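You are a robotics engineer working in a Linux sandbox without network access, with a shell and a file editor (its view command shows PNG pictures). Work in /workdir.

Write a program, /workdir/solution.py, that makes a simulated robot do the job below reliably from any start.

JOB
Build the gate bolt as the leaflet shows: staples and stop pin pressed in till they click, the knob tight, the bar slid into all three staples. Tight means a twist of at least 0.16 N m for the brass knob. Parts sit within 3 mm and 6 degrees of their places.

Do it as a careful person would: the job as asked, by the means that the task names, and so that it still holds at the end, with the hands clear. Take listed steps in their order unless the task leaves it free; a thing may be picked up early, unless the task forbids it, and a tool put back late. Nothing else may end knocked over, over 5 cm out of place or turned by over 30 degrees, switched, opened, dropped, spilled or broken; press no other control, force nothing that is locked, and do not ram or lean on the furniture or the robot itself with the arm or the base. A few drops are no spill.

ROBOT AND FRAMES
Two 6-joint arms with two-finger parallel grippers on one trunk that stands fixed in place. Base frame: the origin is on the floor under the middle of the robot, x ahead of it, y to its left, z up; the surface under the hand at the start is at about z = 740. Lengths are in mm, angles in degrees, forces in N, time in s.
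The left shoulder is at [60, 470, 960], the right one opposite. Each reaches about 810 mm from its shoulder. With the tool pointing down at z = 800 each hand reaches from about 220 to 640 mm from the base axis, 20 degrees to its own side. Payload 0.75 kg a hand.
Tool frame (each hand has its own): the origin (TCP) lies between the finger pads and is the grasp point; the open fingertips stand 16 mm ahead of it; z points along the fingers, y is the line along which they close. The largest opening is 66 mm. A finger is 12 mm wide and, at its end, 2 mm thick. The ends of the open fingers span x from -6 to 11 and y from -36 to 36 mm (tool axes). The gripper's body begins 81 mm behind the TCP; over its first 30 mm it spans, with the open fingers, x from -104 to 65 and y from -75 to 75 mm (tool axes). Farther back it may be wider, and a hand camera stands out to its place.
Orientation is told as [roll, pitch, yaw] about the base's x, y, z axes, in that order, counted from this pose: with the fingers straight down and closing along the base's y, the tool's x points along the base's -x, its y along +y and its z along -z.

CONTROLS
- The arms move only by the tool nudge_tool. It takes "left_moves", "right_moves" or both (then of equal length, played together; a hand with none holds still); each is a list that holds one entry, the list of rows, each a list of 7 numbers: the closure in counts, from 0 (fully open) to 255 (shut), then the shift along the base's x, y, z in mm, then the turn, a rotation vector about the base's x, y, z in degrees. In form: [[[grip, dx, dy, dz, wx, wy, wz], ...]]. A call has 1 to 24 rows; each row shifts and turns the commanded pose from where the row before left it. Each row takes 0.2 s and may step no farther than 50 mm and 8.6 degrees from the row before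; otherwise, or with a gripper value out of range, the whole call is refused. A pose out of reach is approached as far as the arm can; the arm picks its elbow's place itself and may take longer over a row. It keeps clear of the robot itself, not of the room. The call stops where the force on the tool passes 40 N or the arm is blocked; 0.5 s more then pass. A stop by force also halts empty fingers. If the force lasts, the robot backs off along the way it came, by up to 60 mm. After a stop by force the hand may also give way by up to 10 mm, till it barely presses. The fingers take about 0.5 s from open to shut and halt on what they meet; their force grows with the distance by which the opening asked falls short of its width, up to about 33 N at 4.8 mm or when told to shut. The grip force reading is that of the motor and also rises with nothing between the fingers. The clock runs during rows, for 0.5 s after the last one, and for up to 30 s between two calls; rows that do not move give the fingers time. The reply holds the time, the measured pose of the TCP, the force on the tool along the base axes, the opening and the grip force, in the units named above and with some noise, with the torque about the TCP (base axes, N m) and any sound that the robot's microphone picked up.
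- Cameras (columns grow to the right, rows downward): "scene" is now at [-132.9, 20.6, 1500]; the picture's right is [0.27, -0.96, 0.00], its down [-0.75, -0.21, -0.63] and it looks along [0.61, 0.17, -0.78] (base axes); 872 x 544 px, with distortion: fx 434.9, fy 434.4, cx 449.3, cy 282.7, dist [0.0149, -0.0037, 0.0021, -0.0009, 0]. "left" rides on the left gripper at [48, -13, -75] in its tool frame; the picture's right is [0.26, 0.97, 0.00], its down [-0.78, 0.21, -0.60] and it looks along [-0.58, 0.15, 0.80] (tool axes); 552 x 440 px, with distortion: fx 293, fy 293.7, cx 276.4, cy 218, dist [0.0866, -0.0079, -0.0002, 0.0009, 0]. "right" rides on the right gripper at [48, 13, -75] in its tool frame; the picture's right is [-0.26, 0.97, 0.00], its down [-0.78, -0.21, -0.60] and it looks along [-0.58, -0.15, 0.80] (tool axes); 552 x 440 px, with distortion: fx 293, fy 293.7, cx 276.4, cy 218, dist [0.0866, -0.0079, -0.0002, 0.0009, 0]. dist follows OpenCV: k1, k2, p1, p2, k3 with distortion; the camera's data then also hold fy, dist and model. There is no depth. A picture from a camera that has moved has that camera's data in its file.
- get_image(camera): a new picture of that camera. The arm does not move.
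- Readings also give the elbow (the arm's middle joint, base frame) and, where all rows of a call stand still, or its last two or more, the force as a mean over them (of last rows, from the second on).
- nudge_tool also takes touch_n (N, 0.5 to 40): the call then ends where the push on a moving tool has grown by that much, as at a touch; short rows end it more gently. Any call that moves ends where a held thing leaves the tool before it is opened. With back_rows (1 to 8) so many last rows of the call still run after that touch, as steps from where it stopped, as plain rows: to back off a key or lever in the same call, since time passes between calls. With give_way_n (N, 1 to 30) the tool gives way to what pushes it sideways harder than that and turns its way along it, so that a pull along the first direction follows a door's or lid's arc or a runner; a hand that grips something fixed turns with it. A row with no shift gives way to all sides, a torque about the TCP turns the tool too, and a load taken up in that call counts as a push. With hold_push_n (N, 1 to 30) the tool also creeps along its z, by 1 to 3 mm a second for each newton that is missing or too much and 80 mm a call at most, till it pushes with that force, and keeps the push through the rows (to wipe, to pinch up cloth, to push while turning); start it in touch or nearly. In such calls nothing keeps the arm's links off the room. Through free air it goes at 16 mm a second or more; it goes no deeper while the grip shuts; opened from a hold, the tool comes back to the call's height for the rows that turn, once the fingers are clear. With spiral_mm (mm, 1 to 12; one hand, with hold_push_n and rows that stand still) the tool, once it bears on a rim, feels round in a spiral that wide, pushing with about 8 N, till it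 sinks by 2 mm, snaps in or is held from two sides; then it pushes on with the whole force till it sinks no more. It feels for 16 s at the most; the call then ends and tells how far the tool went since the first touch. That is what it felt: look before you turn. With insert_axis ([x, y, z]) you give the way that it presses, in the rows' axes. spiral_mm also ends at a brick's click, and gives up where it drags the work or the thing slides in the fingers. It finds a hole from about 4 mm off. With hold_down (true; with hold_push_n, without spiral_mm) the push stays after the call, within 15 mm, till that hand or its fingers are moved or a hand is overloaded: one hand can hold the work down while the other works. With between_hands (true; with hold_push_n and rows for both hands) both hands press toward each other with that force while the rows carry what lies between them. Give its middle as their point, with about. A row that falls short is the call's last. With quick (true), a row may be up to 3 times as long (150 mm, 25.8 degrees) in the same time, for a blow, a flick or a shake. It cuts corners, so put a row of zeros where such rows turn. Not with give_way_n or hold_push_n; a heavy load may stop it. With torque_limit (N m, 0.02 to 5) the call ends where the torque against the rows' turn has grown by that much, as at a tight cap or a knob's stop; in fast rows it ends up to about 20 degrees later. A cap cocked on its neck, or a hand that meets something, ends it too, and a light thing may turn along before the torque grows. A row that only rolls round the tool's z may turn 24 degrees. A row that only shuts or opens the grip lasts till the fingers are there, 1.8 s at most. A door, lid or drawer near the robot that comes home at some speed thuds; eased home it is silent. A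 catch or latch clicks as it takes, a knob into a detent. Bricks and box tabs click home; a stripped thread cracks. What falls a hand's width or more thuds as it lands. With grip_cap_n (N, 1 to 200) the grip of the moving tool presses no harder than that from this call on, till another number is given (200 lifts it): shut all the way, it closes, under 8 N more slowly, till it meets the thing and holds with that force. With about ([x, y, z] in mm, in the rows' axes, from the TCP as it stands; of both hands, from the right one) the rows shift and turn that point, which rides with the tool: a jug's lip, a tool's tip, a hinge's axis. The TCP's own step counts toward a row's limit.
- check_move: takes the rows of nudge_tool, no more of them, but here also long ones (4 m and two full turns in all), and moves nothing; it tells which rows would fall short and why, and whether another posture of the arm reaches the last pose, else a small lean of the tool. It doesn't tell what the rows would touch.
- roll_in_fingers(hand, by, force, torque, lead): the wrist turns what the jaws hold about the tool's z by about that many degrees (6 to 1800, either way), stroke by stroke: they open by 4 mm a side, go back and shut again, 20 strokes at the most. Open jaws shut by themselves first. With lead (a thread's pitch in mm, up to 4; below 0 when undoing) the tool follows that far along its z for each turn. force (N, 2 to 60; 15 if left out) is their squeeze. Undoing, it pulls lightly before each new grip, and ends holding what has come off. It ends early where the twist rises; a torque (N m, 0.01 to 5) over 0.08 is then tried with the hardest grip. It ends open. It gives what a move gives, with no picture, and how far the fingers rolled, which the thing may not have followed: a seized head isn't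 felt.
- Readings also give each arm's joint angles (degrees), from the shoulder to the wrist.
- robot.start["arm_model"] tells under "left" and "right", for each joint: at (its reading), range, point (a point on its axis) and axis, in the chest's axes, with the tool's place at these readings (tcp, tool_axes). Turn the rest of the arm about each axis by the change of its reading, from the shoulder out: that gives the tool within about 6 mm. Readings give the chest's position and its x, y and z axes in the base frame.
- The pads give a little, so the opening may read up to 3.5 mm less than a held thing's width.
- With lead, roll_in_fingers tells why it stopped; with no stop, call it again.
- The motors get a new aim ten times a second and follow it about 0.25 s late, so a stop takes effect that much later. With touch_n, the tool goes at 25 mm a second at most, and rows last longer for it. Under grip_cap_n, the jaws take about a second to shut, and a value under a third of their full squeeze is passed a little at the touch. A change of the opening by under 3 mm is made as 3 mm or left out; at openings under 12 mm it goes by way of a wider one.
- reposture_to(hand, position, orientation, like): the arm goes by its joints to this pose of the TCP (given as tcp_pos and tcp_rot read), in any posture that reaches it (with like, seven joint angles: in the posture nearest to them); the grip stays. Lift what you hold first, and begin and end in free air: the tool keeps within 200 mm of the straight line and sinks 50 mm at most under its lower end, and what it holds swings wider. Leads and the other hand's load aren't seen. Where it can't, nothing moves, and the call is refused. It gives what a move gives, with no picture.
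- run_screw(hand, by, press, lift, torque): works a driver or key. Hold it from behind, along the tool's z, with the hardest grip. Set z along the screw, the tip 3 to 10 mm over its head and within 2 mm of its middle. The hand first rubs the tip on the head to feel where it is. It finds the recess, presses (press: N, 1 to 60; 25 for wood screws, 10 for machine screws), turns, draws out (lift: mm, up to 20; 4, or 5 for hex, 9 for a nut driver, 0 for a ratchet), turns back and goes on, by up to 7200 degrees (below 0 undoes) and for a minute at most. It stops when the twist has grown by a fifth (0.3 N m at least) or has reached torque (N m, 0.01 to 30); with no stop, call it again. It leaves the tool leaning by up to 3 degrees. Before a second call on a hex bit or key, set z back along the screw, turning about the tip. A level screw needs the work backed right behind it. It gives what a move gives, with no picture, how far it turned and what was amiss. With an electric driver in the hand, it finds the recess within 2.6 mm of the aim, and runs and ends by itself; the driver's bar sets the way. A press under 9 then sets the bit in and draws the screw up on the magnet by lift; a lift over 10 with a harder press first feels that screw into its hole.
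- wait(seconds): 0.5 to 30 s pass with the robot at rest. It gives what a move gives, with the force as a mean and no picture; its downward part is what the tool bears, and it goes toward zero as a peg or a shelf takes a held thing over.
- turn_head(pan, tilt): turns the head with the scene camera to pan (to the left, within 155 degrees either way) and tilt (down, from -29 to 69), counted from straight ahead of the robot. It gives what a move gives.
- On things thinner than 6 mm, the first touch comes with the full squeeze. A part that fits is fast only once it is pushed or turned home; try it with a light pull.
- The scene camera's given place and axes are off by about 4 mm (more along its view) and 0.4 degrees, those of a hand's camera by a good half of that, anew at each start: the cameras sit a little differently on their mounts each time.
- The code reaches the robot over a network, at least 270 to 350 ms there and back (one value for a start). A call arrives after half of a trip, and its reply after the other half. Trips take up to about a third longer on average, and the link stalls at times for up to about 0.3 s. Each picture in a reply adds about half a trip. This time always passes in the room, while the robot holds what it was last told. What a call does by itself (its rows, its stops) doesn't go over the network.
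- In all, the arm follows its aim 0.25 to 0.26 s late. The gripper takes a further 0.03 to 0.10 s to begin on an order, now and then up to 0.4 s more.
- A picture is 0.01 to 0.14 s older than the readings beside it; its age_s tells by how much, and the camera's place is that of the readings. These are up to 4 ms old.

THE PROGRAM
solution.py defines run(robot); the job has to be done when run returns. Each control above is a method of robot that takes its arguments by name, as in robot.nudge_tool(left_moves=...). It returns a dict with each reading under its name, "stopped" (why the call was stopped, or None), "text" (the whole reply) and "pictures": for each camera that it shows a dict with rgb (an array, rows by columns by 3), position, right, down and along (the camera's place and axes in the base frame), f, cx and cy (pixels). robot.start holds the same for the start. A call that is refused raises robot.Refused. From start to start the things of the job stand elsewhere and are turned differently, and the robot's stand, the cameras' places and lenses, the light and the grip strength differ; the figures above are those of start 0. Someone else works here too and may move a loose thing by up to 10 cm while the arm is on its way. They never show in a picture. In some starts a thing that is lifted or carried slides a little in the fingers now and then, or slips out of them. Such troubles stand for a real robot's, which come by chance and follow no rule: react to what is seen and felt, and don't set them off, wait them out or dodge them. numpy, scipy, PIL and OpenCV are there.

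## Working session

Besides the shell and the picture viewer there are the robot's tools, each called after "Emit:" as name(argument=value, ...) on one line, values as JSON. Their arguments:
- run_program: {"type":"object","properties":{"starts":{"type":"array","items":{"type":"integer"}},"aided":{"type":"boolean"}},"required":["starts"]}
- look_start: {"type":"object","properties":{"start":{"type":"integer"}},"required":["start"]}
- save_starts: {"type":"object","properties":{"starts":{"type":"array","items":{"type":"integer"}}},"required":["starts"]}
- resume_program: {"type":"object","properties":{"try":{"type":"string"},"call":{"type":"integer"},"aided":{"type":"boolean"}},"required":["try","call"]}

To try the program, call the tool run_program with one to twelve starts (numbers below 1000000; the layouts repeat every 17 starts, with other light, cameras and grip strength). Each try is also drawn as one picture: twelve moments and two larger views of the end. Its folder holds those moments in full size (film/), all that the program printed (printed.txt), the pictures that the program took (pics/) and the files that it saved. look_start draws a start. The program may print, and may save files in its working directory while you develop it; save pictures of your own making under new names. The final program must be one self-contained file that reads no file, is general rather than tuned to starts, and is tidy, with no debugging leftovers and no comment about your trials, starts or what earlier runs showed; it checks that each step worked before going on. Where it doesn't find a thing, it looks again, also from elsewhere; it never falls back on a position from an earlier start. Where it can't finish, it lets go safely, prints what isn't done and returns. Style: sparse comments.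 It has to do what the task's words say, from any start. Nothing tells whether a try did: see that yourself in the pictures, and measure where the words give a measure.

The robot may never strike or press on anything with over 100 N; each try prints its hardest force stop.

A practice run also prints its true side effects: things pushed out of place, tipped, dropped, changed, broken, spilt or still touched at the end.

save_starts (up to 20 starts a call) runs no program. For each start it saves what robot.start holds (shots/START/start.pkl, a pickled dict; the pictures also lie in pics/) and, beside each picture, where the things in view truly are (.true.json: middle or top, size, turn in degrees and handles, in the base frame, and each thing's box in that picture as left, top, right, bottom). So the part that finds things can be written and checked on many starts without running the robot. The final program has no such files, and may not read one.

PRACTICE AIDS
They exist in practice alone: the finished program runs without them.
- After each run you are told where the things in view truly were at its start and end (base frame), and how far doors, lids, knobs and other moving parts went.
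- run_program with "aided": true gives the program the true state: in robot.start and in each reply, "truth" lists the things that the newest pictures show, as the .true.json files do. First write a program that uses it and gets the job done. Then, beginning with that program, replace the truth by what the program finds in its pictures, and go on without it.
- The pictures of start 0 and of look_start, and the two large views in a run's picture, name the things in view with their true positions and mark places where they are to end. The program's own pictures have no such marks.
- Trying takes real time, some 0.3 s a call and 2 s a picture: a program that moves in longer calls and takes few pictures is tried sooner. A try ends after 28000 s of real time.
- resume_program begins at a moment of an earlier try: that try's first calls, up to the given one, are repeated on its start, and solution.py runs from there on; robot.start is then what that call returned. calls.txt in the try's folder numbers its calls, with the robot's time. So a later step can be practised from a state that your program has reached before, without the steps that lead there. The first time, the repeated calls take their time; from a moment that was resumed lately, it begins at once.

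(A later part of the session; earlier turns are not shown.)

View /workdir/v/end067.png

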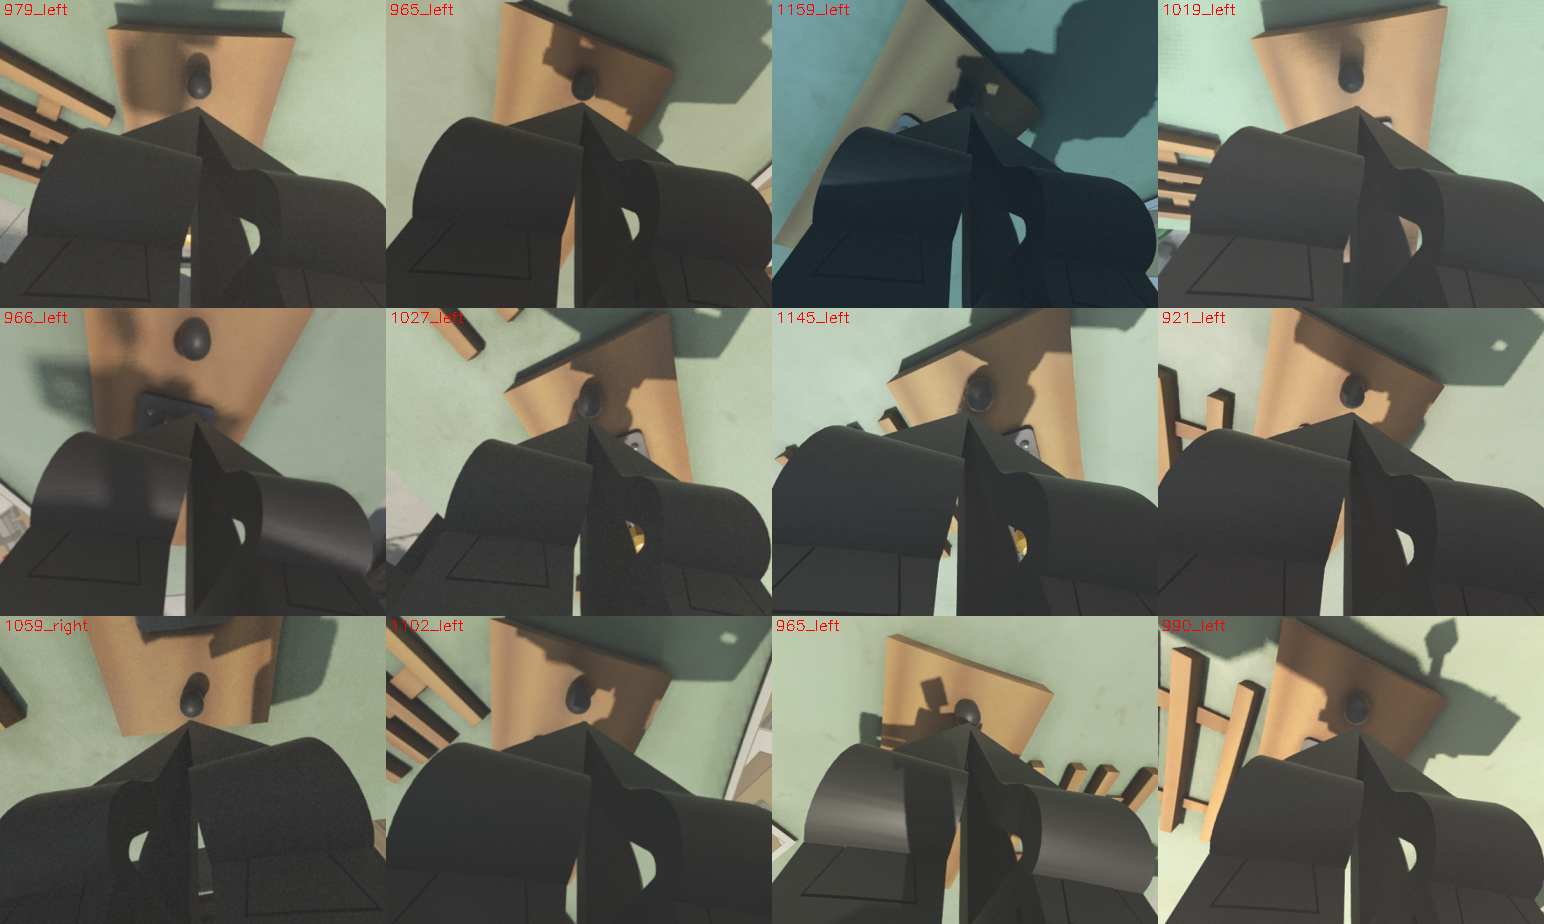

